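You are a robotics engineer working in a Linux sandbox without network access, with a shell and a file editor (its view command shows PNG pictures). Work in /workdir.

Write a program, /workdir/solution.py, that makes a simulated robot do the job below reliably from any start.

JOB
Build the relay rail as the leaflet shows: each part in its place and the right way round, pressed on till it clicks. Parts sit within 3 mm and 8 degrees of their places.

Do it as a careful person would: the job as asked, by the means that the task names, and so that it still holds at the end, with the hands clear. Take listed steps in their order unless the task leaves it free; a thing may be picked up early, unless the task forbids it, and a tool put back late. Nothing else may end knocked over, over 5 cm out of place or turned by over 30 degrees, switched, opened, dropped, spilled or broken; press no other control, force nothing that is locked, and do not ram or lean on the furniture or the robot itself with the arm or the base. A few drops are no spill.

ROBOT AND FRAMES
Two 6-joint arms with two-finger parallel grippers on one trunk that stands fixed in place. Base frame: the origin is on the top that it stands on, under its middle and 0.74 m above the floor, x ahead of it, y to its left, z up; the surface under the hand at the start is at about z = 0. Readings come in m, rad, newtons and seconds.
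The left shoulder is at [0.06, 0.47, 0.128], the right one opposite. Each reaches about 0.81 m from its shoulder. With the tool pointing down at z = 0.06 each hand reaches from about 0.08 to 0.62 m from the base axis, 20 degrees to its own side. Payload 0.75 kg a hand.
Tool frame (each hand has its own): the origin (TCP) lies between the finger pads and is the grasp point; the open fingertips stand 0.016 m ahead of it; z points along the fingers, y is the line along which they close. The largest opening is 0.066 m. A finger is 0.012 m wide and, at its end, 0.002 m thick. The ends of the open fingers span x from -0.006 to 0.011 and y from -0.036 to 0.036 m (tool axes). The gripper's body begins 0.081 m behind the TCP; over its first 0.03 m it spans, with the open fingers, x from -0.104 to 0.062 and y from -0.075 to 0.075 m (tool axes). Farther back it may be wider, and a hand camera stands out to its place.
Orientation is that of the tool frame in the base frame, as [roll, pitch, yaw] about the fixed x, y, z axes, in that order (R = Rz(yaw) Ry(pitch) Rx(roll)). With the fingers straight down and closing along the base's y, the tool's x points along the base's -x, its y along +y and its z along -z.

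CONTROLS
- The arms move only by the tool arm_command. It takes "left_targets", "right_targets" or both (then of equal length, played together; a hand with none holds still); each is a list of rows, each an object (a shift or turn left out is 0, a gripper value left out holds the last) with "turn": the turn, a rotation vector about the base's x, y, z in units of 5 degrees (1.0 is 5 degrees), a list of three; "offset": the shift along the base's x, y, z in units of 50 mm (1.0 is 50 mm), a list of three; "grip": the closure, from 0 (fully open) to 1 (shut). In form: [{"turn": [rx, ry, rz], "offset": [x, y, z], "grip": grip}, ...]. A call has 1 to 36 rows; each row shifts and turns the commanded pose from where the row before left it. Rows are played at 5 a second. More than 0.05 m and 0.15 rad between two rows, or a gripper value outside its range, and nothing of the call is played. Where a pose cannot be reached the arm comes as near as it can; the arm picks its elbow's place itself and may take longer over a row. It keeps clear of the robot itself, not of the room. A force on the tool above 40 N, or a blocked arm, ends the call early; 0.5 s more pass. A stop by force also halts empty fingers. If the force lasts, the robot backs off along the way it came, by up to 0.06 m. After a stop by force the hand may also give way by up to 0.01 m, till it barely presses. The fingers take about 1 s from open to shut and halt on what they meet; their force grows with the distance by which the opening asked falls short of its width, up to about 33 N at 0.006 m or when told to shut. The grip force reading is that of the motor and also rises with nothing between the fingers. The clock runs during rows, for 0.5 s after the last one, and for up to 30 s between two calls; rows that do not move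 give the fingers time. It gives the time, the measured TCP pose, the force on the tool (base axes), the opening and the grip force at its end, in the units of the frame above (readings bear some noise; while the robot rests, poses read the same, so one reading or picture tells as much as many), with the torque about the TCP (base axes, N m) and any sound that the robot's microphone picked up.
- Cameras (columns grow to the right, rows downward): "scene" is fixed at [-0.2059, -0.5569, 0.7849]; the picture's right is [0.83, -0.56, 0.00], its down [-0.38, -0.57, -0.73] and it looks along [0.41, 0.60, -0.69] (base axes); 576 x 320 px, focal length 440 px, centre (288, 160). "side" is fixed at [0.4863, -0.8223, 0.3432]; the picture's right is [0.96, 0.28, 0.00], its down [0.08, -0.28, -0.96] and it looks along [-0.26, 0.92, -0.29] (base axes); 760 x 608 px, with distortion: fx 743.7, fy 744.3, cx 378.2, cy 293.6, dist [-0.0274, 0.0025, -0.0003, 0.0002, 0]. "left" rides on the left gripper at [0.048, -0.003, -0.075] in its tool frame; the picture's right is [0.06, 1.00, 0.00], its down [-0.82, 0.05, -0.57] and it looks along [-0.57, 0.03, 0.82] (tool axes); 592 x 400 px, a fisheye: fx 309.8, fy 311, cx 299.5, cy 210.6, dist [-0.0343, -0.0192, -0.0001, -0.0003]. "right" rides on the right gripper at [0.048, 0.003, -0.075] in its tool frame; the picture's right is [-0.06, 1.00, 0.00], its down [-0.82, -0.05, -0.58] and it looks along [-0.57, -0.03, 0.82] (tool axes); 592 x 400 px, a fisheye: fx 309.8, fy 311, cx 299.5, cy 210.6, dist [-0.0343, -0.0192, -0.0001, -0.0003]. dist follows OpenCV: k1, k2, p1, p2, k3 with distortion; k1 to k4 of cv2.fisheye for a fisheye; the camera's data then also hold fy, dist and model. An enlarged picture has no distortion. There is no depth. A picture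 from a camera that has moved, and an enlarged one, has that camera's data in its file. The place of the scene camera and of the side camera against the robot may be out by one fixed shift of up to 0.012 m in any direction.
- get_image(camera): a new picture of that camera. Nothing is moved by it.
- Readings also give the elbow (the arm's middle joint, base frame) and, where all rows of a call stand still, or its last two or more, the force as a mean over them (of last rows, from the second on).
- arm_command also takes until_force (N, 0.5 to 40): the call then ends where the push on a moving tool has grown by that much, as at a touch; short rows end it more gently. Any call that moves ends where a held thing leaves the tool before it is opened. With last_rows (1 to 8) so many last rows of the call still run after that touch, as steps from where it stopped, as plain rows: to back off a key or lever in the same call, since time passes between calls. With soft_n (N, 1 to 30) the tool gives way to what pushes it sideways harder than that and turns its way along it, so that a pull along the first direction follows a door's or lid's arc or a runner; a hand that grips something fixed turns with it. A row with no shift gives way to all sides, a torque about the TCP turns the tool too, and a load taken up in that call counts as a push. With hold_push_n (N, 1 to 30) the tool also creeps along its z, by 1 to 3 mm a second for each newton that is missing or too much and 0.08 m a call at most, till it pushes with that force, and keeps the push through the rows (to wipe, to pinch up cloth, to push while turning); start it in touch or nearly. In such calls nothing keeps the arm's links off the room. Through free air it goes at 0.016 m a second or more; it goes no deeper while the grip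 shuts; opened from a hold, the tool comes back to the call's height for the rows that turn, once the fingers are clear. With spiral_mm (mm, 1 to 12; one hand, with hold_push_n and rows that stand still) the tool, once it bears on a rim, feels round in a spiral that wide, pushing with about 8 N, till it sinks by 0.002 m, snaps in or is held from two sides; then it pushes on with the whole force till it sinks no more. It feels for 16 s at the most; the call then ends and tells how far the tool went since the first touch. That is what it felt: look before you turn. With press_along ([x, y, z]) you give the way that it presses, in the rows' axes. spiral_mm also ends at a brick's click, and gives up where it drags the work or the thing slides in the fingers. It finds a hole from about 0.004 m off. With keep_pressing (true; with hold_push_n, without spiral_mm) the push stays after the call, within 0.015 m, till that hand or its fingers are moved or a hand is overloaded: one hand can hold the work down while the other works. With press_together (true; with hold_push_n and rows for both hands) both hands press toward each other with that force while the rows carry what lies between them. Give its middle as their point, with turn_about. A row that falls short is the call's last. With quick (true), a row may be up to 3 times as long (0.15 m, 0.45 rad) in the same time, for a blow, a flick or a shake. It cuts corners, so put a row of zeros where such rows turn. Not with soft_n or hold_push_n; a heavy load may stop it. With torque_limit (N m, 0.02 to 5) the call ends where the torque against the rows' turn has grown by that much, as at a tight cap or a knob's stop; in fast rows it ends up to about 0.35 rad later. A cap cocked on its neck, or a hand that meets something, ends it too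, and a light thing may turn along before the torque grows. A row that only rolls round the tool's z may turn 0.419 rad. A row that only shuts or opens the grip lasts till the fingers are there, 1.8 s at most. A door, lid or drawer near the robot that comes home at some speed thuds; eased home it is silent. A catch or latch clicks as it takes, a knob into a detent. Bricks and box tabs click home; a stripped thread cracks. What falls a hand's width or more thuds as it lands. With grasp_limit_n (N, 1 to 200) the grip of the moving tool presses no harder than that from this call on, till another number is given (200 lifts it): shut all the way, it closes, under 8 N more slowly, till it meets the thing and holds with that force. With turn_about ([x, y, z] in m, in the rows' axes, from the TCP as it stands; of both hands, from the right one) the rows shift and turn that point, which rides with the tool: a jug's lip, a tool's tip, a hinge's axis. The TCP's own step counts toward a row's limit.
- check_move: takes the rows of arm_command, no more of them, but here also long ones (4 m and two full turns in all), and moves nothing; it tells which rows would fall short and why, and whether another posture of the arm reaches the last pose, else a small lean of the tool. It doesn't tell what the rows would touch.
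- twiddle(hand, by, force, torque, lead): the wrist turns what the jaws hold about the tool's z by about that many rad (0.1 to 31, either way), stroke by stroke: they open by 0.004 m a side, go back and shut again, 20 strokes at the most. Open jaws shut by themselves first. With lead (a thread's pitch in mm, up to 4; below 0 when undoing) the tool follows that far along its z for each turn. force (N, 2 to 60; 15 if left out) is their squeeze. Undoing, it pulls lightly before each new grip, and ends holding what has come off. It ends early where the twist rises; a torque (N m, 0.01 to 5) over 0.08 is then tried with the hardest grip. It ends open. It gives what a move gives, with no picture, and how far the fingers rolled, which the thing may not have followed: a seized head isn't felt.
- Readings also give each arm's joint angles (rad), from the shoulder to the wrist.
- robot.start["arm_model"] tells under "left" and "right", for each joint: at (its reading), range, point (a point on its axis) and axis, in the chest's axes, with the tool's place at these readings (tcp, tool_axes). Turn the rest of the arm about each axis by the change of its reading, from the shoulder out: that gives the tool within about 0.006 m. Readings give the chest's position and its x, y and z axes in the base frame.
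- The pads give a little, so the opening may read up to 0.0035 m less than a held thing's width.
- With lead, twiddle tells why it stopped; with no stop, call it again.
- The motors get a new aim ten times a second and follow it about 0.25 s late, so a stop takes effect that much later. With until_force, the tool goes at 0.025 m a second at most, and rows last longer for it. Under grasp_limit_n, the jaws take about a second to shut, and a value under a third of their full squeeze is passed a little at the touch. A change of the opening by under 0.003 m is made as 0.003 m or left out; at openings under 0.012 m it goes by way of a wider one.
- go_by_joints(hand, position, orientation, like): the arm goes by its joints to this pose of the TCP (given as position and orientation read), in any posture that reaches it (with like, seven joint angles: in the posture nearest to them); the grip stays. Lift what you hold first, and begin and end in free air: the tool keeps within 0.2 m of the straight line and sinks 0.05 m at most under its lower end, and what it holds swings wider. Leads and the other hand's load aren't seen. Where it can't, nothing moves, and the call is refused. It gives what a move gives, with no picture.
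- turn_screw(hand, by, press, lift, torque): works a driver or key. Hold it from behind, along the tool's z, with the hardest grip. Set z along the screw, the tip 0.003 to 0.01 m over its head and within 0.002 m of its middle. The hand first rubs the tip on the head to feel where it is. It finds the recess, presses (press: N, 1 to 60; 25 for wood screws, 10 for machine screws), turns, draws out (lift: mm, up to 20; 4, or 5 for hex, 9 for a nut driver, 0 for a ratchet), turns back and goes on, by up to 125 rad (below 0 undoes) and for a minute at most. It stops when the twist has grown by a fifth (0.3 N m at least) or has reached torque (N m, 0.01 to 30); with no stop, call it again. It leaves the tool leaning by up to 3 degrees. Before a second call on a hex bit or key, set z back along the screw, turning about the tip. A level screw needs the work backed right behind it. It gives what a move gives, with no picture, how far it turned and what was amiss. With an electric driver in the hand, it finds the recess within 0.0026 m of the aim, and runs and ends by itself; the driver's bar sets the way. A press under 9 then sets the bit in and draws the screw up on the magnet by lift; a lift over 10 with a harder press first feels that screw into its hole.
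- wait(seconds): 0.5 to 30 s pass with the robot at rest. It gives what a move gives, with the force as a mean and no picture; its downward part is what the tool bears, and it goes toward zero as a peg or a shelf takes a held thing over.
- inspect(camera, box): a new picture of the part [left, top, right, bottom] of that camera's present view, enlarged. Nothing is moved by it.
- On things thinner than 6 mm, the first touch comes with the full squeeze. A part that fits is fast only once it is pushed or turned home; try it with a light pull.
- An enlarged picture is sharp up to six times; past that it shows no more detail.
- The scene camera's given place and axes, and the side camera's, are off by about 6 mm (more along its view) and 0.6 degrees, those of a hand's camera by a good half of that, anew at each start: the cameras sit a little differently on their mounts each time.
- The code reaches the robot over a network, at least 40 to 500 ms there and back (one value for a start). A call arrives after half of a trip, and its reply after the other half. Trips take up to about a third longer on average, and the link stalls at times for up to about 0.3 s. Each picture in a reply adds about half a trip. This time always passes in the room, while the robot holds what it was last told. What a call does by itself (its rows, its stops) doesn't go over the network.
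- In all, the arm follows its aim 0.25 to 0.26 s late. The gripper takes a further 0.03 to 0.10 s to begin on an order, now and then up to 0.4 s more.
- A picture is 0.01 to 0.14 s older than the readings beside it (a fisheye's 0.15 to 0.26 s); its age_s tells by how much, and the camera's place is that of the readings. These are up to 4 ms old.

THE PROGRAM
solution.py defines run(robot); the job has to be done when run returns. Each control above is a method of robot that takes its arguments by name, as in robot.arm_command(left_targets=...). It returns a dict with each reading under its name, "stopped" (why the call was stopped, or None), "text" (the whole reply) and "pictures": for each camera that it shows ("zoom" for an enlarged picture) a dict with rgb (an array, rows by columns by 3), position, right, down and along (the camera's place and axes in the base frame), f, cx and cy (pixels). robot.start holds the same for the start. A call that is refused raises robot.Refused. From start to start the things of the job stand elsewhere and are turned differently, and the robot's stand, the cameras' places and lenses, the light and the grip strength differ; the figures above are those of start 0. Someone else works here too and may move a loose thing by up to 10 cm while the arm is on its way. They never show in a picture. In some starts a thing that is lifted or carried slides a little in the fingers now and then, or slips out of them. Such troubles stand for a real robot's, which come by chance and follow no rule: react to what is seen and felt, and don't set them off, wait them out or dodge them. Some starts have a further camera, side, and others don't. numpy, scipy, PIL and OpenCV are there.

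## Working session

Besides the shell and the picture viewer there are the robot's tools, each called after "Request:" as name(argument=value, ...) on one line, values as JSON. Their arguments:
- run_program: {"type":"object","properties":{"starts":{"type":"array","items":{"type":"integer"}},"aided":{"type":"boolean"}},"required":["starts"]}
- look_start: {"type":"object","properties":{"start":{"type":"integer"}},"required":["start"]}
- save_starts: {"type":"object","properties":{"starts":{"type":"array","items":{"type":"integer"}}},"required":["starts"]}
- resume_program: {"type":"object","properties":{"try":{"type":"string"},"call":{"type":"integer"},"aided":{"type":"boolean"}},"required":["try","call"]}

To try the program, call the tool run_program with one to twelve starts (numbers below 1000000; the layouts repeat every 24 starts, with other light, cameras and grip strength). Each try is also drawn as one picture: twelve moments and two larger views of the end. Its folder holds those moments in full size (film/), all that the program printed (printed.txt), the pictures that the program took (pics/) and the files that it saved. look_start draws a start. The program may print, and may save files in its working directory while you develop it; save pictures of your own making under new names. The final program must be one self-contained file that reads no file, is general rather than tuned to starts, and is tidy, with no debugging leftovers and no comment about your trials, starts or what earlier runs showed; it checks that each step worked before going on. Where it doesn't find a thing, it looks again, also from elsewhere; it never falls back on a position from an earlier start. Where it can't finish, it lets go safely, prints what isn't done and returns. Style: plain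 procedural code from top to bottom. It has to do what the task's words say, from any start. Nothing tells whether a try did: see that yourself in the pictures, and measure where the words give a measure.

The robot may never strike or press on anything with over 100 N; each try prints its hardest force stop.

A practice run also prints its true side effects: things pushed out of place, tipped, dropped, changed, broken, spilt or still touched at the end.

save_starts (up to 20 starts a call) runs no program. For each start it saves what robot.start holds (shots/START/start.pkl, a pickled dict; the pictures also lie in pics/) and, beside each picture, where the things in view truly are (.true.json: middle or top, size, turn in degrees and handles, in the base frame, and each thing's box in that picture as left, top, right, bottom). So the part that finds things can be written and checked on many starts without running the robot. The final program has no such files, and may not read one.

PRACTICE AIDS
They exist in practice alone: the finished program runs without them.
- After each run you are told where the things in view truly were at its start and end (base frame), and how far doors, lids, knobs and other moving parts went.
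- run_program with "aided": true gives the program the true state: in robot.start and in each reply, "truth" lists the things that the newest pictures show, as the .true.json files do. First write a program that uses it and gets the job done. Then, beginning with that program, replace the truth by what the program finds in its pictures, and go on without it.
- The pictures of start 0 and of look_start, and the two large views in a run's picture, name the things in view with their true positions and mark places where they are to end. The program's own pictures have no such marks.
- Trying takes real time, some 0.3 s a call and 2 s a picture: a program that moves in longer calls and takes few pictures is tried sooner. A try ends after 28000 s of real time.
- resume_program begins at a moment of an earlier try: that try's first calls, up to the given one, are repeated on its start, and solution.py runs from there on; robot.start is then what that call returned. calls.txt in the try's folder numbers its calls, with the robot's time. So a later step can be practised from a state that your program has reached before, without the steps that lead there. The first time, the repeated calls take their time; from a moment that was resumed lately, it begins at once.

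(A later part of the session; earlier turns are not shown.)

```bash
cd /workdir && cat src/g_look.py src/h_find.py
```

```text
# ---------------------------------------------------------------- looking

SIGHT = unit(np.array([-0.26, 0, 1.0]))


def picture_pose(picture):
    left, _, right = np.linalg.svd(np.array([picture["right"], picture["down"], picture["along"]]).T)
    pose = shift(*(np.array(picture["position"]) * 1000))
    pose[:3, :3] = left @ right
    return pose


def snap(cell, arm, target, radius):
    """An enlarged picture from the arm's camera, of what lies within radius of the target."""
    tool = tool_at(arm, arm["joints"])
    pose, lens = tool @ arm["mount"], arm["lens"]
    local = carry(inverse(pose), target)
    middle = unit(local[:2]) * np.arctan2(np.linalg.norm(local[:2]), local[2]) * lens["f"] + [lens["cx"], lens["cy"]]
    half = np.clip(np.arctan2(radius, np.linalg.norm(local)) * lens["f"], 50, 170)
    middle = np.clip(middle, half, np.array(lens["rgb"].shape[1::-1]) - half)
    frame = [int(value) for value in np.r_[middle - half, middle + half]]
    picture = cell["robot"].inspect(camera=arm["name"], box=frame)["pictures"]["zoom"]
    view = {"rgb": picture["rgb"], "pose": pose, "focal": picture["f"], "centre": np.array([picture["cx"], picture["cy"]]) - 0.5,
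            "joints": arm["joints"], "arm": arm["name"], "opening": arm["opening"]}
    blocked = np.zeros(view["rgb"].shape[:2], np.uint8)
    for hull in finger_hulls(arm["opening"]):
        grown = (hull[:, None] + box(*[arm["blur"]] * 3)).reshape(-1, 3)
        corners = np.clip(pixels_of(view, carry(tool, grown)), -2e4, 2e4).astype(np.int32)
        cv2.fillConvexPoly(blocked, cv2.convexHull(corners), 1)
    view["blocked"] = blocked
    view["table"] = table_colour(arm, view)
    return view


def table_colour(arm, view):
    """The colour that the table top has in a picture, which takes out the camera's cast and exposure."""
    height, width = view["blocked"].shape
    pixels = np.array(list(itertools.product(range(6, width, 14), range(6, height, 14))))
    rays, eye = rays_of(view, pixels), view["pose"][:3, 3]
    x, y, _ = (eye - rays * eye[2] / np.minimum(rays[:, 2:], -0.01)).T
    colours = view["rgb"][pixels[:, 1], pixels[:, 0]] + 1.0
    free = view["blocked"][pixels[:, 1], pixels[:, 0]] == 0
    if len(arm["casts"]) < 8:
        bare = free & (y > -200) & (y < 100) & ((np.abs(x) > 160) | (np.abs(y) > 70))
        greenest = colours[bare if bare.sum() > 60 else free]
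        greenest = np.median(greenest[np.argsort(greenest[:, 0] / greenest[:, 1])[:len(greenest) * 4 // 5]], 0)
        arm["casts"].append(greenest / greenest[1])
    cast = np.median(arm["casts"], 0)
    redness, blueness = np.log(colours / colours[:, 1:2] / cast).T[::2]
    table = free & (np.abs(redness) < 0.035) & (np.abs(blueness) < 0.09) & (colours[:, 1] > 45)
    plate = free & (np.abs(redness - 0.1) < 0.06) & (np.abs(x) < 150) & (np.abs(np.abs(y) - 38) < 20) & (colours[:, 1] > 45)
    levels = np.r_[colours[table, 1], colours[plate, 1] / 1.33, [140] * 5]
    return cast * np.percentile(levels, 55)


def viewpoints(cell, arm, target, distance, leans=(0, 0.3, 0.6)):
    """Free postures in which the arm's camera looks at the target, with the way that it looks in each."""
    leanings = [turn(lean * np.cos(way), lean * np.sin(way), 0) for lean in leans for way in np.arange(8 if lean else 1) * np.pi / 4]
    upright = turn(0, np.pi + np.arcsin(-SIGHT[0]), 0)
    tools = (np.array(leanings)[:, None] @ np.array([turn(0, 0, k * np.pi / 6) @ upright for k in range(12)])).reshape(-1, 4, 4)
    ways = tools[:, :3, :3] @ SIGHT
    tools[:, :3, 3] = target - distance * ways - tools[:, :3, :3] @ arm["mount"][:3, 3]
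    joints = joints_for(arm, tools)
    keep = np.flatnonzero(within_reach(joints))
    if len(keep):
        obstacles = room_for(cell, arm)
        free = hand_gaps(obstacles, tools[keep], 66, 14 + arm["blur"] * 4) > 13 + arm["blur"] * 4
        keep = keep[free & (arm_gaps(obstacles, arm, joints[keep]) > 8)]
    return joints[keep], ways[keep]


def park(cell, arm):
    side = np.sign(arm["origin"][1])
    joints = np.array([-0.15 * side, -0.35, 1.9, 0, 1.55, 0])
    return np.abs(arm["goal"] - joints).max() < 0.05 or travel(cell, arm, joints, rest=0)


def plate_template():
    """The plate from above as tones, 2 mm a pixel."""
    image = np.zeros((140, 320, 3), np.float32)
    image[10:130, 9:311], image[53:87, 21:299], image[11:18, 30:290] = (0.15, 0, 0.2), (0.2, -0.05, 0.35), (0.45, -1, 0.05)
    for x in range(35, 286, 25):
        image[68:73, x - 7:x + 8] = 0.15, 0, -0.6
    return cv2.GaussianBlur(cv2.resize(image, None, fx=0.5, fy=0.5, interpolation=cv2.INTER_AREA), (0, 0), 1.2)


def search_plate(view, turns):
    """Where the plate roughly is in a view whose own place is in doubt."""
    x, y = np.meshgrid(np.arange(-150, 150) * 2.0 + 1, np.arange(-105, 105) * 2.0 + 1)
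    grid, template, found = np.stack([x, y, x * 0 + PLATE_TOP], -1), plate_template(), []
    for angle in turns:
        pixels = pixels_of(view, carry(turn(0, 0, angle), grid))
        image = np.maximum(tones_of(sample(view, pixels, 2)) * in_sight(view, pixels)[..., None], [-9, -9, -0.5]).astype(np.float32)
        _, score, _, (column, row) = cv2.minMaxLoc(cv2.matchTemplate(image, template, cv2.TM_CCORR))
        found.append((score, turn(0, 0, angle) @ shift(2 * column - 140, 2 * row - 140, 0)))
    return max(found, key=lambda item: item[0])[1]


def sight_plate(view, doubt):
    """The plate's pose in a view, with its score and weight."""
    guess = search_plate(view, np.arange(-24, 25, 3) * DEG * min(1, doubt / 40)) if doubt > 8 else np.eye(4)
    best = fit_pose(PLATE, fit_pose(PLATE, guess, [view], min(doubt, 9))[0], [view], 3)
    for slip in (0, -25, 25, -12, 12, -50, 50) * 2:
        if best[1] < 0.64:
            again = fit_pose(PLATE, fit_pose(PLATE, best[0] @ shift(slip, 0, 0), [view], 9)[0], [view], 3)
            best = max(best, again, key=lambda item: item[1])
    return best


def set_errors(arm, errors):
    arm["shoulder"] = shift(*errors[:3]) @ arm["nominal"][0]
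    arm["offsets"], arm["mount"] = errors[3:9], nudged(arm["nominal"][1], errors[9:])


def solve_errors(arm):
    """Finds the shoulder's place, the joints' offsets and the camera's mount from the sightings of the plate."""
    spreads = np.r_[50, 50, 0.5, [0.06] * 6, [3] * 3, [0.005] * 3]

    def misses(scaled):
        set_errors(arm, scaled * spreads)
        cameras = tool_at(arm, np.array([item[0] for item in arm["sightings"]])) @ arm["mount"]
        each = np.array([weight @ difference(camera, seen) for camera, (_, seen, weight) in zip(cameras, arm["sightings"])])
        return np.r_[(each / (1 + dot(each, each)[:, None] / 30) ** 0.25).ravel(), scaled]

    result = least_squares(misses, arm["errors"], method="lm")
    arm["errors"] = result.x
    return np.linalg.norm(misses(result.x)[:-15].reshape(-1, 6), axis=1)


def add_sighting(arm, view, doubt):
    pose, score, certainty = sight_plate(toned(view), doubt)
    if score < 0.55:
        return False
    lever = np.eye(6)
    lever[:3, 3:] = np.cross(np.eye(3), view["pose"][:3, 3] - carry(pose, PLATE["middle"])).T
    lever = np.kron(np.eye(2), pose[:3, :3].T) @ lever
    spread_of = lever @ inverse(certainty) @ lever.T * 4 + np.diag([0.15 ** 2] * 3 + [0.0006 ** 2] * 3)
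    arm["sightings"].append((view["joints"], inverse(pose) @ view["pose"], np.linalg.cholesky(inverse(spread_of)).T))
    return True


def calibrate(cell, arm):
    """Looks at the plate from many sides, to learn where the hand truly is at given readings."""
    side = -np.sign(arm["origin"][1])
    looks = [(30, 0, 0, 0, 290), (60, 0, 0, 0.9, 260), (100, 0, 0.45, 1.9, 220), (20, 0.5, 0, 1.2, 260), (-60, 0.3, -0.5, 0.3, 220),
             (90, 0.55, 0, -0.4, 200), (110, 0, 0.55, -1.2, 220), (100, 0, -0.1, -2.6, 300), (0, -0.45, -0.1, -2.0, 200),
             (110, -0.5, 0, -0.7, 220), (110, 0, -0.25, 0, 180), (-50, 0, 0, 0, 170)]
    for x, pitch, roll, yaw, distance in looks:
        tool = turn(pitch, side * roll, 0) @ turn(0, 0, np.pi / 2 - side * yaw) @ turn(0, np.pi, 0)
        tool[:3, 3] = [side * x, 0, PLATE_TOP] - tool[:3, :3] @ (distance * SIGHT + arm["mount"][:3, 3])
        joints = joints_for(arm, tool)
        if within_reach(joints) and travel(cell, arm, joints, rest=2):
            view = snap(cell, arm, np.array([side * x, 0, PLATE_TOP]), distance * 0.55)
            if add_sighting(arm, view, [60, 25, 15, 10, 6][min(4, len(arm["sightings"]))]):
                solve_errors(arm)
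                cell["fixtures"] = fixtures_round(cell["arms"])
    while len(arm["sightings"]) > 5 and (misses := solve_errors(arm)).max() > 3.6:
        del arm["sightings"][misses.argmax()]
    arm["blur"] = 2.0
    return len(arm["sightings"]) >= 6


def make_arm(robot, name):
    """An arm as its readings give it, in a frame where the plate is taken to lie squarely ahead of the robot."""
    start = robot.start
    origin = (np.array(start["arm_model"][name]["point"][1]) + np.round(start["chest position"], 3)) * 1000
    arm = {"name": name, "origin": origin, "lens": start["pictures"][name], "errors": np.zeros(15), "sightings": [], "casts": [],
           "trim": np.zeros(6), "part": None, "hold": None, "blur": 7.0}
    take_readings(arm, start)
    mount = inverse(shift(*origin) @ links(arm["joints"])[2]) @ picture_pose(arm["lens"])
    arm["nominal"] = (turn(0, 0, np.pi / 2) @ shift(*(origin - [270, 0, 0])), mount)
    set_errors(arm, np.zeros(15))
    arm.update(aim=links(arm["joints"])[2], goal=arm["joints"], in_step=False)
    return arm


def make_cell(robot):
    arms = [make_arm(robot, name) for name in ("left", "right")]
    return {"robot": robot, "arms": arms, "parts": parts_list(), "fixtures": fixtures_round(arms), "heard": ""}


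# ---------------------------------------------------------------- finding the parts

CHIP, SPINS = 20, 36


def templates_of(shape):
    """The shape's looks from all round, CHIP pixels in radius: for each way of looking, its edges and its colours."""
    if "templates" not in shape:
        rng, radius, count = np.random.default_rng(0), np.linalg.norm(shape["size"]) / 2, 230
        rotations, edges, patches = [], [], []
        for k in range(count):
            camera = turn(0, 0, 2.399963 * k) @ turn(0, np.arccos(1 - (2 * k + 1) / count), 0) @ shift(0, 0, -250)
            view = {"pose": shift(*shape["middle"]) @ camera, "focal": 250 * CHIP / radius, "centre": np.array([40, 40]),
                    "blocked": np.zeros((80, 80))}
            lines, (pixels, tints, areas) = outline(shape, np.eye(4), view), patches_of(shape, np.eye(4), view)
            weights = np.cumsum(lines["weight"] * np.where(lines["before"] == lines["behind"], 0.4, 1))
            chosen = np.searchsorted(weights, (np.arange(52) + 0.5) / 52 * weights[-1])
            edges.append(np.hstack([lines["pixels"] - 40, lines["direction"]])[chosen])
            areas = areas * np.where(tints > COLOUR["blur"], 1, 0.001)
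            chosen = np.searchsorted(np.cumsum(areas), (np.arange(30) + rng.random(30)) / 30.01 * areas.sum())
            patches.append(np.column_stack([pixels - 40, tints])[chosen])
            rotations.append(camera[:3, :3].T)
        spun, edges, patches = spins(2, np.arange(SPINS) * 2 * np.pi / SPINS)[:, None], np.array(edges), np.array(patches)
        flat = np.swapaxes(spun[..., :2, :2], -1, -2)
        ways = edges[..., 2:] @ flat
        layers = np.concatenate([np.round(np.arctan2(ways[..., 1], ways[..., 0]) / np.pi * 8) % 8,
                                 np.broadcast_to(8 + patches[..., 2], (SPINS, count, 30))], -1)
        spots = np.round(np.concatenate([edges[..., :2], patches[..., :2]], 1) @ flat) + CHIP + 1
        shape["templates"] = ((spun @ np.array(rotations)).reshape(-1, 3, 3).astype(np.float32),
                              np.stack([layers, spots[..., 1], spots[..., 0]]).reshape(3, SPINS * count, -1).astype(np.uint8))
    return shape["templates"]


def chip_layers(view, point, radius, reach, colours):
    """The view as if aimed at the point, at the templates' scale: eight layers of edges and one for each colour."""
    ahead = unit(point - view["pose"][:3, 3])
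    right = unit(cross(view["pose"][:3, 1], ahead))
    axes = np.column_stack([right, cross(ahead, right), ahead])
    steps = np.arange(-2 * (CHIP + 1 + reach), 2 * (CHIP + 1 + reach) + 1) / 2 * radius / CHIP
    pixels = pixels_of(view, point + steps[:, None, None] * axes[:, 1] + steps[:, None] * axes[:, 0])
    level = int(np.clip(np.log2(np.linalg.norm(pixels[60, 60] - pixels[60, 61])) + 0.5, 0, 4))
    tones, seen = tones_of(sample(view, pixels, level)), in_sight(view, pixels)
    across, down = (cv2.Sobel(tones, -1, *order) for order in ((1, 0), (0, 1)))
    xx, yy, xy = dot(across, across), dot(down, down), dot(across, down)
    strength = (xx + yy) / (xx + yy + 0.35 ** 2) * np.sqrt((xx + yy) / (cv2.dilate(xx + yy, np.ones((3, 3))) + 1e-6))
    angle = np.arctan2(2 * xy, xx - yy)
    layers = [cv2.dilate(strength * np.maximum(np.cos(angle - k * np.pi / 4), 0) ** 2, np.ones((4, 4))) for k in range(8)]
    layers += [likeness(colour, tones) for colour in colours]
    stack = np.zeros((8 + len(COLOURS), len(steps) // 2 + 1, len(steps) // 2 + 1), np.uint8)
    stack[[*range(8), *(8 + colour for colour in colours)]] = [cv2.pyrDown(np.where(seen, layer * 255, 90).astype(np.uint8)) for layer in layers]
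    return stack, axes


def guesses(shape, view, point, leaning, count, reach=8):
    """The few poses near the point whose templates suit the view best; they lie on a face unless leaning is allowed."""
    radius = np.linalg.norm(shape["size"]) / 2
    layers, axes = chip_layers(view, point, radius, reach, set(shape["tint"]))
    rotations, features = templates_of(shape)
    rotations = axes @ rotations
    keep = np.flatnonzero(np.abs(rotations[:, 2]).max(1) > (0 if leaning else np.cos(11 * DEG)))
    windows = np.lib.stride_tricks.sliding_window_view(layers, (2 * reach + 1,) * 2, (1, 2))
    scores = np.vstack([windows[tuple(features[:, some])].sum(1, np.uint16) for some in np.array_split(keep, len(keep) // 200 + 1)])
    best, poses = scores.max((1, 2)).astype(float), []
    for _ in range(count):
        k = best.argmax()
        row, column = np.unravel_index(scores[k].argmax(), scores.shape[1:])
        pose = shift(*(point + axes[:, :2] @ [column - reach, row - reach] * radius / CHIP))
        pose[:3, :3] = cv2.Rodrigues(rotation_vector(rotations[keep[k]]))[0]
        poses.append(pose @ shift(*-shape["middle"]))
        for twin in (rotations[keep[k]], rotations[keep[k]] * [-1, -1, 1]):
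            best[(rotations[keep] * twin).sum((1, 2)) > 1 + 2 * np.cos(25 * DEG)] = 0
    return poses


SEEDS = {"beige": (110, ["end stop"]), "green": (250, ["earth terminal"]), "blue": (250, ["neutral terminal", "blue socket"]),
         "grey": (350, ["line terminal", "grey socket"]), "white": (200, ["power supply", "white relay"]),
         "black": (50, ["fuse terminal", "black socket", "clear relay", "white relay"]), "red": (50, ["bridge", "red lamp"]),
         "yellow": (60, ["fuse carrier", "yellow lamp"]), "jade": (50, ["green lamp"]), "orange": (150, ["orange relay"]),
         "copper": (90, ["clear relay"])}
FLIP = turn(0, 0, np.pi)


def cover(mask, view, hulls, grow=1.5):
    """Paints convex hulls, grown a little, into a mask of half the view's size."""
    for corners in hulls:
        points = np.vstack([corners + (corners[k] - corners) * share for k in (0, -1) for share in (0, 0.3, 0.6)])
        points = (points[:, None] + box(2, 2, 2) * grow).reshape(-1, 3)
        points = points[(points - view["pose"][:3, 3]) @ view["pose"][:3, 2] > 3]
        if len(points) > 2:
            cv2.fillConvexPoly(mask, cv2.convexHull(np.clip(pixels_of(view, points) / 2, -1e4, 1e4).astype(np.int32)), 1)
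    return mask


def hulls_of(parts):
    return [carry(part["pose"], corners) for part in parts for corners in part["shape"]["hulls"]]


def seeds_in(cell, view):
    """The blots of part colours that nothing known accounts for, as colour, place and area."""
    view = toned(view)
    tones = tones_of(view["levels"][1])
    size, eye = tones.shape[:2], view["pose"][:3, 3]
    rays = rays_of(view, np.stack(np.meshgrid(np.arange(size[1]), np.arange(size[0])), -1) * 2)
    x, y, _ = np.moveaxis(eye - rays * eye[2] / np.minimum(rays[..., 2:], -0.01), 2, 0)
    usable = (x > -592) & (x < 420) & (np.abs(y - 50) < 370) & ((np.abs(x) > 215) | (y < 202)) & (view["blocked"][::2, ::2] == 0)
    known = hulls_of(lying(cell)) + [item["corners"] for item in cell["fixtures"][2:] if np.ptp(item["corners"], axis=0).max() < 850]
    usable &= cover(np.zeros(size, np.uint8), view, known) == 0
    plate, holder, stripe = (cover(np.zeros(size, np.uint8), view, hulls) > 0
                             for hulls in (PLATE["hulls"], HOLDER["hulls"], [box(260, (-59, -52), (8, 8))]))
    usual = {"beige": plate | holder, "grey": plate, "white": plate | (tones[..., 2] < 0.15), "yellow": stripe, "copper": holder}
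    mounted = [body(part["shape"], part["pose"]) for part in cell["parts"] if part["done"]] + cell["fixtures"][:2]
    seeds = []
    for colour, (least, _) in SEEDS.items():
        mask = (likeness(COLOUR[colour], tones) > 0.45) & usable & ~usual.get(colour, np.False_)
        mask = cv2.morphologyEx(mask.astype(np.uint8), cv2.MORPH_OPEN, np.ones((3, 3)))
        _, _, stats, middles = cv2.connectedComponentsWithStats(cv2.morphologyEx(mask, cv2.MORPH_CLOSE, np.ones((5, 5))))
        for count, middle in zip(stats[1:, 4], middles[1:]):
            ray = rays_of(view, middle * 2)
            area = count * (2 * eye[2] / ray[2] / view["focal"]) ** 2 / np.linalg.norm(ray)
            if area > least:
                points = eye + ray * (np.arange(120, 7, -4)[:, None] - eye[2]) / ray[2]
                seeds.append((colour, points[np.argmax(gaps(mounted, points[:, None]) < 10)], area))
    return seeds


def screens_near(cell, point, but=None, more=()):
    """The solids that may hide something at the point."""
    items = cell["fixtures"] + list(more) + bodies(cell, but)
    items += [body(arm["part"]["shape"], tool_of(arm) @ arm["hold"]) for arm in cell["arms"] if arm["part"] and arm["part"] is not but]
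    items += [block(carry(tool_of(arm), corners)) for arm in cell["arms"] for corners in HOUSINGS + finger_hulls(arm["opening"])
              if np.linalg.norm(tool_of(arm)[:3, 3] - point) < 75]
    near = [item for item in items if (np.maximum(item["low"] - point, point - item["high"]) < 60).all()]
    return stack_planes([planes for item in near for planes in item["solids"][:2]]) if near else None


def views_of(views, point, radius, count=3):
    """The views that show most of what lies round the point, cut down to it."""
    ring = point + drum(radius * 0.7, -5, 5)
    shares = [in_sight(view, pixels_of(view, ring)).mean() - np.linalg.norm(point - view["pose"][:3, 3]) / 4000 for view in views]
    return [toned(views[k], point, radius + 25) for k in np.argsort(shares)[::-1][:count] if shares[k] > 0.4]


def colour_score(shape, pose, views, screens):
    total, weight = 1.0, 2.0
    for view in views:
        pixels, tints, areas = patches_of(shape, pose, view, screens)
        if len(tints):
            areas = areas * (tints > COLOUR["blur"])
            total += likeness(tints, tones_of(sample(view, pixels[None], 1))[0]) @ areas
            weight += areas.sum()
    return total / weight


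def judge(shape, pose, views, doubt, screens, prior=None):
    """Fits a pose and scores it by its edges and its colours."""
    pose, score, _ = fit_pose(shape, pose, views, doubt, prior, screens)
    return score * colour_score(shape, pose, views, screens) ** 0.5, pose


def rested(cell, shape, pose, eye):
    """The pose moved along the line of sight till the shape about rests on what lies under it."""
    obstacles = cell["fixtures"][:2] + [body(part["shape"], part["pose"]) for part in cell["parts"] if part["done"]]
    middle = carry(pose, shape["middle"])
    steps = (eye - middle) / (eye - middle)[2] * np.arange(-40, 40, 1.5)[:, None]
    free = gaps(obstacles, carry(pose, shape["face"][::3]) + steps[:, None], enough=1) > -1.5
    return shift(*steps[np.argmax(free)]) @ pose


def best_pose(cell, shape, point, views, leaning, screens, reach=8):
    """The best pose for a shape near a point, with its score."""
    first = views[:1]
    starts = [rested(cell, shape, pose, first[0]["pose"][:3, 3]) for pose in guesses(shape, first[0], point, leaning, 6 if leaning else 3, reach)]
    firmness = np.diag([0.002, 0.002, 0.3, 4, 4, 2])
    found = sorted((judge(shape, pose, first, np.linalg.norm(shape["size"]) / 14, screens, (pose, firmness)) for pose in starts),
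                   key=lambda item: -item[0])
    turns = (np.eye(4), FLIP) if shape["key"].any() else (np.eye(4),)
    found = [judge(shape, pose @ extra, views, 5, screens) for score, pose in found[:3] for extra in turns
             if score > max(0.22, found[0][0] * 0.8)]
    return judge(shape, max(found, key=lambda item: item[0])[1], views, 3, screens) if found else (0.0, None)


def find_parts(cell, views):
    """Looks for the missing parts in the views. Returns the places of the blots that remain unexplained."""
    seeds = []
    for leaning, needed in ((False, 0.5), (True, 0.36)):
        missing = {part["name"] for part in cell["parts"] if part["pose"] is None}
        seeds, found = [], []
        for seed in sorted((seed for view in views for seed in seeds_in(cell, view)) if missing else [], key=lambda seed: -seed[2]):
            if missing & set(SEEDS[seed[0]][1]) and all(seed[0] != other[0] or np.linalg.norm(seed[1] - other[1]) > 6 + other[2] ** 0.5 / 4 for other in seeds):
                seeds.append(seed)
        for colour, point, area in seeds:
            if any(score > 0.6 and gaps([body(SHAPES[name], pose)], point[None], enough=5) < 4 for score, pose, name in found):
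                continue
            screens = screens_near(cell, point)
            for name in sorted(missing & set(SEEDS[colour][1])):
                shape = SHAPES[name]
                near = views_of(views, point, np.linalg.norm(shape["size"]) / 2)
                minor = colour in ("black", "copper") and "relay" in name
                if near and (area < 2200 if minor else area > np.prod(np.sort(shape["size"])[:2]) / 3):
                    found.append((*best_pose(cell, shape, point, near, leaning, screens, 14 if minor else 9), name))
        for score, pose, name in sorted(found, key=lambda item: -item[0]):
            part = next((part for part in cell["parts"] if part["name"] == name and part["pose"] is None), None)
            if part and score > needed * (0.75 if name == "clear relay" else 1):
                others = cell["fixtures"] + [body(other["shape"], other["pose"]) for other in lying(cell)]
                core = part["shape"]["hulls"][0].mean(0)
                if gaps(others, carry(pose, (part["shape"]["hulls"][0] + core) / 2)) > -1:
                    part.update(pose=pose, score=score, way=0.0)
        cell["found"] = cell.get("found", []) + found  # DEV
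    return [seed[1] for seed in seeds]
```

```bash
cd /workdir && cat src/i_plan.py src/j_handle.py src/k_main.py; cat dev/rec.py dev/lib.py dev/build.py tmp/x_3.py
```

```text
# ---------------------------------------------------------------- planning

REGRASP = 12.0


def grasps_of(shape):
    """Ways to take a shape: the tool's poses in its frame, the widths, and how ill each suits carrying and pressing."""
    if "grasps" not in shape:
        top, tip, rows = shape["hulls"][0], shape["corners"][shape["corners"][:, 2] == 0], []
        blocks = [top, top] + [box(*(np.ptp(tip, axis=0)[:2] + 4), (0, top[:, 2].max()))] * (len(tip) == 4)
        for number, (axis, side, angle) in enumerate(itertools.product(range(len(blocks)), (-1, 1), range(0, 360, 10))):
            middle, half, closing = blocks[axis].mean(0), np.ptp(blocks[axis], axis=0) / 2, np.eye(3)[axis]
            approach, tool = carry(turn(*closing * angle * DEG), np.roll(closing, 1)), np.eye(4)
            tool[:3, :3] = np.column_stack([cross(side * closing, approach), side * closing, approach])
            offsets = np.unique(np.array(list(itertools.product((-1, -0.45, 0, 0.45, 1), repeat=3))) * (half - 2) * (1 - closing), axis=0)
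            pads = offsets[:, None] + carry(tool, PAD - PINCH)
            loose = 1 - np.clip(((half - np.abs(pads) + 9 * closing).min(2) + 1) / 3.5, 0, 1).mean(1)
            keep = (loose < 0.7) & (offsets @ approach < 0.4 * half @ np.abs(approach))
            for pinch, lack in zip(middle + offsets[keep], loose[keep]):
                carrying = 16 * lack ** 2 + 0.03 * np.linalg.norm(pinch - shape["middle"]) + 6 * (axis == 2)
                pressing = 10 * lack ** 2 + (pinch[0] ** 2 + pinch[1] ** 2) / 6 + 0.04 * pinch[2] + 20 * (1 + approach[2])
                rows.append((shift(*pinch) @ tool @ shift(*-PINCH), 2 * half[axis], carrying, pressing, number))
        grasps = dict(zip(("tools", "widths", "carrying", "pressing", "turns"), map(np.array, zip(*rows))))
        aloft = shift(0, 0, 500)
        free = hand_gaps([body(shape, aloft)], aloft @ grasps["tools"], grasps["widths"] + 5, 3) > 2.2
        shape["grasps"] = {key: values[free] for key, values in grasps.items()}
    return shape["grasps"]


def crowding(obstacles, tools, openings):
    """What it costs to have the hand so near to things; a touch from above does less harm than one from the side."""
    gap = hand_gaps(obstacles, shift(0, 0, 1.5) @ tools, np.minimum(openings, 66), 4)
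    return 1.2 * (4 - gap) ** 2 + 3 * (1 + tools[..., 2, 2]) + NEVER * (gap < 0.3)


def grasp_costs(cell, obstacles, pose, grasps, slack):
    """For each arm and grasp, what it costs to have the fingers round a part at this pose with some slack."""
    tools = pose @ grasps["tools"]
    costs, some = np.full((2, len(tools)), NEVER), np.flatnonzero(tools[:, 2, 2] < -0.4)
    for row, arm in zip(costs, cell["arms"] if len(some) else []):
        low, high = joints_for(arm, tools[some]), joints_for(arm, shift(0, 0, 35) @ tools[some])
        row[some] = np.maximum(strain(low), strain(high)) + NEVER * (arm_gaps(cell["fixtures"], arm, low) < 6)
    some = np.flatnonzero(costs.min(0) < NEVER)
    if len(some):
        costs[:, some] += crowding(obstacles, tools[some], grasps["widths"][some] + slack)
    return costs.ravel()


def free_spots(obstacles, radius):
    """The roomiest place in each patch of the table, with a cost for lack of room and for distance from the plate."""
    corner, free, spots = np.array([-560, -290]), np.pad(np.ones((240, 498), np.uint8), ((9, 1), (1, 1))), []
    for item in obstacles:
        cv2.fillConvexPoly(free, cv2.convexHull(((item["corners"][:, :2] - corner) / 2).astype(np.int32)), 0)
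    room = 2 * cv2.distanceTransform(free, cv2.DIST_L2, 5)
    for row, column in itertools.product(range(0, 250, 50), range(0, 500, 50)):
        _, most, _, place = cv2.minMaxLoc(room[row:row + 50, column:column + 50])
        spot = corner + 2 * (np.array(place) + [column, row])
        if most > radius + 8 and all(np.linalg.norm(spot - other[:2]) > 35 for other in spots):
            spots.append(np.r_[spot, max(radius + 30 - most, 0) / 8 + np.linalg.norm(spot) / 300])
    return np.array(spots).reshape(-1, 3)


def rests_for(cell, part, obstacles, grasps):
    """Poses in which the part can be put down, with the rough cost of each grasp there."""
    shape, poses, costs = part["shape"], [], []
    faces = [turn(np.pi / 2, 0, 0), turn(-np.pi / 2, 0, 0), turn(np.pi, 0, 0)] if part["hosts"] else [np.eye(4)]
    for face in faces + [turn(0, np.pi / 2, 0), turn(0, -np.pi / 2, 0)]:
        size = np.abs(carry(face, shape["size"]))
        rest = shift(0, 0, size[2] / 2) @ face @ shift(*-shape["middle"])
        spots = free_spots(obstacles, np.linalg.norm(size[:2]) / 2)
        here = np.array([shift(x, y, 0) @ turn(0, 0, yaw * DEG) @ rest for x, y, _ in spots for yaw in range(0, 360, 30)]).reshape(-1, 4, 4)
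        bare = crowding([], rest @ grasps["tools"], grasps["widths"] + 14) + 0.3 * size[2] / size[:2].min()
        some = np.flatnonzero(bare < NEVER)
        _, firsts, groups = np.unique(grasps["turns"][some], return_index=True, return_inverse=True)
        cost = np.full((len(here), 2, len(bare)), NEVER, np.float32)
        for number, arm in enumerate(cell["arms"]):
            strains = strain(joints_for(arm, here[:, None] @ grasps["tools"][some[firsts]]))
            cost[:, number, some] = strains[:, groups] + bare[some] + np.repeat(spots[:, 2:], 12, 0)
        poses.append(here)
        costs.append(cost.reshape(len(here), 2 * len(bare)))
    return np.vstack(poses), np.vstack(costs)


def seat_of(part):
    """Where a part belongs, given how its hosts sit."""
    steps = [difference(host["pose"], host["place"]) for host in part["hosts"] if host["done"]]
    if not steps:
        return part["place"]
    middle = np.mean([host["place"] for host in part["hosts"]], 0)
    return nudged(middle, np.mean(steps, 0)) @ inverse(middle) @ part["place"]


def turns_of(shape):
    """The turns under which a shape stays the same."""
    return [np.eye(4)] if shape["key"].any() else [np.eye(4), FLIP]


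def plan(cell, part, aside=False):
    """The first of the cheapest chain of moves that seats a part, as arm, grasp, width, slack, goal, and whether that is the seat.

    With aside, the chain has to begin with a move to the table.
    """
    grasps, obstacles = grasps_of(part["shape"]), cell["fixtures"] + bodies(cell, part)
    count, carrying = len(grasps["widths"]), np.tile(grasps["carrying"], 2).astype(np.float32)
    takes = np.array([grasp_costs(cell, obstacles, part["pose"], grasps, slack) + extra for slack, extra in ((14, 0), (7, 2.5))])
    built = cell["fixtures"] + [body(other["shape"], other["place"]) for other in cell["parts"][:part["number"]]]
    seats = [seat_of(part) @ extra for extra in turns_of(part["shape"])]
    ends = np.array([grasp_costs(cell, built if aside else obstacles, seat, grasps, 5) for seat in seats])
    last = (ends.min(0) + carrying + np.tile(grasps["pressing"], 2)).astype(np.float32)
    direct = takes.min(0) + last + NEVER * aside
    choice, chain, total = direct.argmin(), [], direct.min()
    if total > REGRASP + 6:
        rests, costs = rests_for(cell, part, obstacles, grasps)
        checked = np.zeros(len(rests), bool)
        for _ in range(60 if len(rests) else 0):
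            onward, values = [last], []
            for _ in range(3):
                values.append((costs + onward[-1]).min(1) + np.float32(REGRASP) - checked)
                onward.append((costs + values[-1][:, None]).min(0) + carrying)
            totals = np.vstack([direct, takes.min(0) + onward[1:]])
            level, choice = np.unravel_index(totals.argmin(), totals.shape)
            chain, grasp, total = [], choice, totals.min()
            for k in reversed(range(level)):
                chain.append((costs[:, grasp] + values[k]).argmin())
                grasp = (costs[chain[-1]] + onward[k]).argmin()
            if checked[chain].all() or total >= NEVER:
                break
            for rest in (rest for rest in chain if not checked[rest]):
                costs[rest] = np.maximum(costs[rest], grasp_costs(cell, obstacles, rests[rest], grasps, 14))
                checked[rest] = True
    if total >= NEVER or (chain and costs[chain[0], choice] >= NEVER):
        return None
    return {"arm": cell["arms"][choice // count], "grasp": grasps["tools"][choice % count], "width": grasps["widths"][choice % count],
            "slack": (14, 7)[takes[:, choice].argmin()], "rest": rests[chain[0]] if chain else None, "cost": total, "moves": len(chain) + 1,
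            "turn": turns_of(part["shape"])[ends[:, choice].argmin()]}


# ---------------------------------------------------------------- handling

def middle_of(part):
    return carry(part["pose"], part["shape"]["middle"])


def radius_of(part):
    return np.linalg.norm(part["shape"]["size"]) / 2


def belief(axis, shift_along, shift_across, turn_about, turn_across):
    """A 6 x 6 weight from the doubts (mm and degrees) along and across an axis."""
    on, off = np.outer(axis, axis), np.eye(3) - np.outer(axis, axis)
    return inverse(np.kron(np.diag([shift_along, turn_about * DEG]) ** 2, on) + np.kron(np.diag([shift_across, turn_across * DEG]) ** 2, off))


def call_on(cell, arm):
    """Gets the other arm out of this one's way."""
    return all(park(cell, other) for other in cell["arms"] if other is not arm)


def look_round(cell, arm, point, distance, radius, count):
    """Views of a point from several sides."""
    call_on(cell, arm)
    (joints, ways), views, alike = viewpoints(cell, arm, point, distance), [], 0.0
    for _ in range(count if len(joints) else 0):
        best = (0.5 * np.abs(joints - arm["goal"]).max(1) + 0.1 * strain(joints) + 6 * alike).argmin()
        alike = np.maximum(alike, ways @ ways[best] - 0.75)
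        if travel(cell, arm, joints[best], opening=66, rest=2):
            views.append(snap(cell, arm, point, radius))
    return views


def measure(cell, arm, part):
    views = [toned(view) for view in look_round(cell, arm, middle_of(part), 175, radius_of(part) + 14, 2)]
    screens = screens_near(cell, middle_of(part), part)
    score, pose = judge(part["shape"], part["pose"], views, 5, screens)
    if part["hosts"] or score < 0.5:
        score, pose = max((score, pose), best_pose(cell, part["shape"], middle_of(part), views, True, screens), key=lambda item: item[0])
    log("measure", part["name"], score, dd(pose, part["pose"], part["shape"]), "z", carry(pose, part["shape"]["corners"])[:, 2].min(), pose[2, :3])  # DEV
    save_view(views[-1], [(part["shape"], pose)], "measure")  # DEV
    part["pose"] = pose
    return True


def watch(cell, arm, point):
    """Brings the other arm's camera to where it sees past this hand what it holds, and the point under it."""
    other, tool, part = partner(cell, arm), tool_of(arm), arm["part"]
    probes = np.vstack([carry(tool @ arm["hold"], part["shape"]["hulls"][0]), point + box(20, 40, 0)[::2] + 3 * UP])
    items = cell["fixtures"] + bodies(cell) + room_for(cell, other)[2:3] + [block(carry(tool, corners)) for corners in HOUSINGS + finger_hulls(arm["opening"])]
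    screens = stack_planes([planes for item in items for planes in item["solids"][:2]])
    for distance in (250, 340):
        joints, ways = viewpoints(cell, other, probes.mean(0), distance, (0.55, 0.8, 1.05))
        masked = np.array([hidden(screens, probes, probes.mean(0) - distance * way).mean() for way in ways])
        costs = 8 * masked - 2 * np.abs(ways @ tool[:3, 1]) + 0.1 * strain(joints) + 0.2 * np.abs(joints - other["goal"]).max(1)
        if any(travel(cell, other, joints[best], opening=66, rest=2) for best in np.argsort(costs)[:3] if masked[best] < 0.6):
            return [other]
    return []


def assembly_near(cell, point):
    """The edges of the plate and the mounted parts round a point, as one shape."""
    items = [(PLATE, np.eye(4))] + [(part["shape"], part["pose"]) for part in cell["parts"] if part["done"]]
    whole = {key: np.concatenate([shape[key] @ pose[:3, :3].T for shape, pose in items]) for key in ("tangent", "wings", "normals")}
    whole.update({key: np.concatenate([shape[key] for shape, _ in items]) for key in ("bevel", "sides")})
    whole["edge"] = np.vstack([carry(pose, shape["edge"]) for shape, pose in items])
    near = np.linalg.norm((whole["edge"] - point)[:, :2], axis=1) < 70
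    solids = stack_planes([planes for shape, pose in items for planes in placed(shape["opaque"], pose)])
    return {key: values[near] for key, values in whole.items()} | {"middle": point, "opaque": solids}


def rail_views(cell, arms, part, pose):
    """Views of a part at or over its place, each set right by the plate and the mounted parts in it."""
    point, views = (carry(pose, part["shape"]["middle"]) + part["place"][:3, 3]) / 2, []
    assembly, screens = assembly_near(cell, point), screens_near(cell, point, part, [body(part["shape"], pose)])
    for arm in arms:
        view = toned(snap(cell, arm, point, 62))
        error, score, _ = fit_pose(assembly, np.eye(4), [view], 3, (np.eye(4), belief(UP, 1, 1, 0.2, 0.2)), screens)
        log("register", score, dd(error, np.eye(4), assembly))  # DEV
        views.append(dict(view, pose=inverse(error) @ view["pose"]) if score > 0.25 else view)
    return views


def refit(cell, part, pose, views, weight):
    """Fits a part that is believed to be at a pose."""
    score, found = judge(part["shape"], pose, views, 4, screens_near(cell, carry(pose, part["shape"]["middle"]), part), (pose, weight))
    log("refit", part["name"], score, dd(found, pose, part["shape"]))  # DEV
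    return score, found


def take(cell, part, move):
    arm, grasp = move["arm"], move["grasp"]
    hover = shift(0, 0, 35) @ part["pose"] @ grasp
    if not (call_on(cell, arm) and travel(cell, arm, joints_for(arm, hover), opening=move["width"] + move["slack"], rest=2)):
        return False
    views = [toned(snap(cell, arm, middle_of(part), radius_of(part) + 12))]
    score, part["pose"] = refit(cell, part, part["pose"], views, belief(UP, 0.5, 2, 3, 0.7))
    steer(cell, arm, part["pose"] @ grasp, (15 * UP, 5 * UP), 1.2)
    step, closing = difference(inverse(part["pose"]) @ tool_of(arm), grasp), grasp[:3, 1]
    step = np.r_[step[:3] - closing * (step[:3] @ closing), closing * (step[3:] @ closing)]
    grip(cell, arm, 0)
    log("take", step[:3], "width", move["width"], arm["opening"])  # DEV
    if abs(arm["opening"] + 0.9 - move["width"]) > 2.2:
        grip(cell, arm, move["width"] + move["slack"])
        rise(cell, arm, 35)
        return False
    arm["part"], arm["hold"] = part, inverse(nudged(grasp, step))
    return rise(cell, arm, 35)


def check_hold(cell, arm, views):
    """Finds how the part sits in the fingers, where it may have slid or swung."""
    tool, part = tool_of(arm), arm["part"]
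    best = refit(cell, part, tool @ arm["hold"], views, belief(tool[:3, 1], 0.8, 1.2, 1.5, 0.8))
    for angle in (0, -10, 10, -22, 22):
        swung = tool @ shift(*PINCH) @ turn(0, angle * DEG, 0) @ shift(*-PINCH) @ arm["hold"]
        screens, prior = screens_near(cell, tool[:3, 3], part), (swung, belief(tool[:3, 1], 0.8, 5, 8, 1))
        score, pose = judge(part["shape"], fit_pose(part["shape"], swung, views, 9, prior, screens)[0], views, 3, screens, prior)
        best = max(best, (score - 0.04, pose), key=lambda item: item[0])
    log("hold", best[0], dd(best[1], tool @ arm["hold"], part["shape"]))  # DEV
    [save_view(view, [(part["shape"], best[1])] + [(h["shape"], h["pose"], (0, 255, 255)) for h in part["hosts"] if h["done"]], "hold%d" % k) for k, view in enumerate(views)]  # DEV
    arm["hold"] = inverse(tool) @ best[1]
    return best[0] > 0.2


def let_go(cell, arm, slack):
    arm["part"]["pose"] = tool_of(arm) @ arm["hold"]
    grip(cell, arm, arm["opening"] + 1 + slack)
    arm["part"] = None
    rise(cell, arm, 35)


def put_down(cell, arm, rest):
    part = arm["part"]
    if not travel(cell, arm, joints_for(arm, shift(0, 0, 35) @ rest @ inverse(arm["hold"])), rest=2):
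        return False
    check_hold(cell, arm, [toned(snap(cell, arm, carry(tool_of(arm) @ arm["hold"], part["shape"]["middle"]), radius_of(part) + 12))])
    steer(cell, arm, shift(0, 0, -0.7) @ rest @ inverse(arm["hold"]), (14 * UP, 4 * UP), 3, 1)
    let_go(cell, arm, 12)
    return True


def press(cell, arm):
    """Bears down harder and harder till a part snaps in, then eases off without lifting."""
    for force in range(5, 33, 3):
        arm["goal"] = arm["joints"]
        if "snap" in cell["heard"] or not drive(cell, arm, [joints_for(arm, shift(0, 0, -1) @ tool_of(arm))], force=force):
            break
        log("press", force, dd(tool_of(arm) @ arm["hold"], arm["part"]["place"])[:3], LAST[0][arm["name"] + "_ft_force"])  # DEV
    arm["goal"] = arm["joints"]
    drive(cell, arm, [arm["joints"]], force=4)


def seat_part(cell, arm, part, extra):
    seat, depth = seat_of(part) @ extra, part["depth"]
    aside = 0 if part["hosts"] else 3.5
    if not travel(cell, arm, joints_for(arm, shift(4 * aside, 0, depth + 22) @ seat @ inverse(arm["hold"])), rest=2):
        return False
    eyes = [arm] + watch(cell, arm, seat[:3, 3] + depth * UP)
    views = rail_views(cell, eyes, part, tool_of(arm) @ arm["hold"])
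    check_hold(cell, arm, views)
    for host in part["hosts"]:
        host["pose"] = refit(cell, host, host["pose"], views, belief(UP, 0.2, 0.4, 0.5, 0.2))[1]
    tool = seat_of(part) @ extra @ inverse(arm["hold"])
    steer(cell, arm, shift(aside, 0, depth + 2.5) @ tool, (9 * UP, 3.5 * UP), [0.6, 0.6, 1.5], 6)
    cell["heard"] = ""
    arm["goal"] = arm["joints"]
    glide(cell, arm, shift(aside, 0, 1.5) @ tool, 3)
    log("down", dd(tool_of(arm), tool))  # DEV
    if aside:
        steer(cell, arm, shift(0, 0, 2) @ tool, (), [0.5, 2, 2], 3)
    press(cell, arm)
    let_go(cell, arm, 6)
    views = rail_views(cell, eyes, part, seat)
    score, pose = refit(cell, part, seat, views, belief(UP, 2, 2, 3, 3))
    [save_view(view, [(part["shape"], pose)], "done%d" % k) for k, view in enumerate(views)]  # DEV
    part.update(pose=pose @ extra, done="snap" in cell["heard"] and "pop" not in cell["heard"])
    return part["done"]


# ---------------------------------------------------------------- the job

RAIL_PARTS = ["end stop", "earth terminal", "neutral terminal", "line terminal", "line terminal", "fuse terminal", "power supply",
              "black socket", "blue socket", "grey socket", "end stop"]
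PLUG_INS = [("bridge", (3, 4), 0, 12), ("fuse carrier", (5,), 0, 10), ("red lamp", (7,), -19.7, 8), ("green lamp", (8,), -19.7, 8),
            ("yellow lamp", (9,), -19.7, 8), ("clear relay", (7,), 7, 8), ("orange relay", (8,), 7, 8), ("white relay", (9,), 7, 8)]


def parts_list():
    """The parts in the leaflet's order, each with its place, the parts that it plugs into, and how deep it goes."""
    parts = [{"name": name, "place": shift(x, 0, RAIL_TOP - 5), "hosts": [], "depth": 5} for name, (x, _) in zip(RAIL_PARTS, FIELDS)]
    for name, numbers, y, depth in PLUG_INS:
        hosts = [parts[number] for number in numbers]
        place = np.mean([host["place"] for host in hosts], 0) @ shift(0, y, SHAPES[hosts[0]["name"]]["size"][2] - depth)
        parts.append({"name": name, "place": place, "hosts": hosts, "depth": depth})
    for number, part in enumerate(parts):
        part.update(number=number, shape=SHAPES[part["name"]], pose=None, done=False, way=0.0)
    return parts
# dev wrapper: records every reply (rec.pkl, a stream of pickles) and logs to log.txt
import pickle as _pk, time as _tm, os as _os, traceback as _tb
np.set_printoptions(precision=2,suppress=True,linewidth=200)
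_LOG=open('log.txt','w') if 'runs' in _os.getcwd() else None
_N=[0,0.0];LAST=[None]
def log(*a):
    print('[%d %.0f]'%tuple(_N),*[round(float(x),2) if isinstance(x,(float,np.floating)) else x for x in a],file=_LOG,flush=True)
class Rec:
    def __init__(s,r):
        s.r=r;s.start=r.start;s.Refused=r.Refused;s.f=open('rec.pkl','wb');_pk.dump(r.start,s.f)
    def __getattr__(s,n):
        def call(**k):
            out=getattr(s.r,n)(**k);_N[0]+=1;_N[1]=out.get('time_s',_N[1]);LAST[0]=out
            keep=dict(out);keep['pictures']={c:dict(p,rgb=cv2.imencode('.png',p['rgb'],[cv2.IMWRITE_PNG_COMPRESSION,1])[1]) for c,p in out.get('pictures',{}).items()}
            _pk.dump((n,k,keep),s.f);s.f.flush()
            if n!='inspect' and n!='get_image':
                extra=[l for l in out['text'].split('\n') if not l.startswith(('left_','right_','time_s','chest','left joints allow','right joints allow','stops so far','stopped in'))]
                if extra or out['stopped']: log('REPLY',out['stopped'],extra)
            return out
        return call
_run=run
def run(robot):
    t=_tm.time();c=_tm.process_time()
    try: _run(Rec(robot))
    except Exception: log(_tb.format_exc());print(_tb.format_exc()[-900:])
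    print('real %.0f cpu %.0f'%(_tm.time()-t,_tm.process_time()-c))
def checkpoint(cell,tag=''):
    c={k:v for k,v in cell.items() if k not in('robot','reply')};sh=[p.pop('shape') for p in cell['parts']]
    _pk.dump(c,open('cp%d.pkl'%_N[0],'wb'))
    for p,s in zip(cell['parts'],sh): p['shape']=s
    log('CHECKPOINT',tag)
def restore(robot,path):
    cell=_pk.load(open('/workdir/runs/'+path,'rb'));cell['robot']=robot;_N[0]=int(path.split('cp')[-1][:-4])
    for p in cell['parts']: p['shape']=SHAPES[p['name']]
    return cell
def save_view(view,items,name):
    im=(255*(view['rgb']/255)**.7).astype(np.uint8)
    for it in items:
        for p in outline(it[0],it[1],view)['pixels']: cv2.circle(im,tuple(np.round(p*16).astype(int).tolist()),18,it[2] if len(it)>2 else (255,0,255),-1,cv2.LINE_AA,4)
    cv2.imwrite('v%04d_%s.jpg'%(_N[0],name.replace(' ','_')),im[...,::-1])
def side_zoom(cell,point,radius=45,name='side'):
    l,r=[a['shoulder'][:3,3] for a in cell['arms']];d=l-r;B=shift(*((l+r)/2*[1,1,0]))@turn(0,0,np.arctan2(d[1],d[0])-np.pi/2)@shift(-60,0,0)
    st=_pk.load(open('/workdir/shots/%d/start.pkl'%(int(_os.getcwd().split('start')[-1].split('_')[0])%24),'rb'))['pictures'];cam='side' if 'side' in st else 'scene';p=st[cam]
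    L=carry(inverse(B@picture_pose(p)),point);u=L[:2]/L[2]*p['f']+[p['cx'],p['cy']];h=radius/L[2]*p['f']
    im=cell['robot'].inspect(camera=cam,box=[int(x) for x in np.r_[u-h,u+h]])['pictures']['zoom']['rgb']
    cv2.imwrite('v%04d_%s.jpg'%(_N[0],name),(255*(im[...,::-1]/255)**.7).astype(np.uint8))
def dd(a,b,S=None):
    m=np.eye(4) if S is None else shift(*S['middle'])
    return (difference(a@m,b@m)*[1,1,1,57.3,57.3,57.3]).round(1)
import glob,sys,pickle,time,os,json
sys.path.insert(0,'/workdir/tmp')
os.environ.setdefault('OPENBLAS_NUM_THREADS','1')
for _f in sorted(glob.glob('/workdir/src/*.py')): exec(compile(open(_f).read(),_f,'exec'))
from mont import mont
from scipy.spatial.transform import Rotation as Rot
np.set_printoptions(precision=2,suppress=True,linewidth=170)
def draw(view,items,s=1,screens=None,gamma=.7,r=20):
    im=(255*(view['rgb']/255)**gamma).astype(np.uint8)
    im=cv2.resize(im,None,fx=s,fy=s,interpolation=cv2.INTER_CUBIC)
    for k,it in enumerate(items):
        col=it[2] if len(it)>2 else (255,0,255)
        for p in outline(it[0],it[1],view,screens)['pixels']:
            cv2.circle(im,tuple(np.round(((p+.5)*s-.5)*16).astype(int).tolist()),r,col,-1,cv2.LINE_AA,4)
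    return im
def records(path):
    f=open(path+'/rec.pkl','rb');yield pickle.load(f)
    while True:
        try: n,k,r=pickle.load(f)
        except Exception: return
        for p in r['pictures'].values(): p['rgb']=cv2.imdecode(p['rgb'],1)
        yield n,k,r
def fish(pose,pic,P):
    L=carry(inverse(pose),P);r=np.hypot(L[...,0],L[...,1])+1e-9;th=np.arctan2(r,L[...,2]);k=pic['dist'];td=np.where(th<1.4,th*(1+k[0]*th**2+k[1]*th**4+k[2]*th**6+k[3]*th**8),9)
    return np.stack([L[...,0]/r*td*pic['f']+pic['cx']-.5,L[...,1]/r*td*pic['fy']+pic['cy']-.5],-1).astype(np.float32)
class Fake:
    def __init__(s,r): s.r=r
    def inspect(s,**k): return s.r
def load_cp(path):
    cell=pickle.load(open('/workdir/runs/'+path,'rb'))
    for p in cell['parts']: p['shape']=SHAPES[p['name']]
    return cell
def views_from(d,cell,n=0,only=None):
    """call number -> view, rebuilt from a run's record with the cell's calibration"""
    R=records('/workdir/runs/'+d);next(R);arms={a['name']:dict(a) for a in cell['arms']};out={}
    for name,k,r in R:
        n+=1
        if name!='inspect':
            for a in arms.values():
                if a['name']+'_position' in r: take_readings(a,r)
        elif k['camera'] in arms and (only is None or n in only): out[n]=snap({'robot':Fake(r)},arms[k['camera']],np.zeros(3),50)
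    return out
def log(*a): pass
def save_view(*a): pass
def dd(a,b,S=None):
    m=np.eye(4) if S is None else shift(*S['middle'])
    return (difference(a@m,b@m)*[1,1,1,57.3,57.3,57.3]).round(1)
"""build.py [extra.py] : concatenates src/*.py (+ an experiment file) into solution.py"""
import glob,sys
s=''.join(open(f).read() for f in sorted(glob.glob('/workdir/src/*.py')))
for f in sys.argv[1:]: s+='\n\n'+open(f).read()
open('/workdir/solution.py','w').write(s)
compile(s,'solution.py','exec')
print(len(s.splitlines()),'lines')
def do(cell,k,aside=False):
    part=cell['parts'][k]
    for _ in range(3):
        m=plan(cell,part,aside)
        if m is None: log('no plan');return False
        measure(cell,m['arm'],part);m=plan(cell,part,aside)
        if m is None: log('no plan');return False
        log('PLAN',part['name'],m['arm']['name'],m['cost'],m['moves'],'pinch',carry(m['grasp'],PINCH),'approach',m['grasp'][:3,2])
        if not take(cell,part,m): return False
        if m['rest'] is None:
            ok=seat_part(cell,m['arm'],part,m['turn']);checkpoint(cell);return ok
        put_down(cell,m['arm'],m['rest'])
        if aside: checkpoint(cell);return True
def run(robot):
    cell=restore(robot,'013_start0/cp169.pkl')
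    for k,a in ((0,0),(1,0),(14,1),(12,1),(2,0),(3,0),(4,0),(5,0),(11,0),(12,0)):
        if not do(cell,k,a): print('failed',k);break
```

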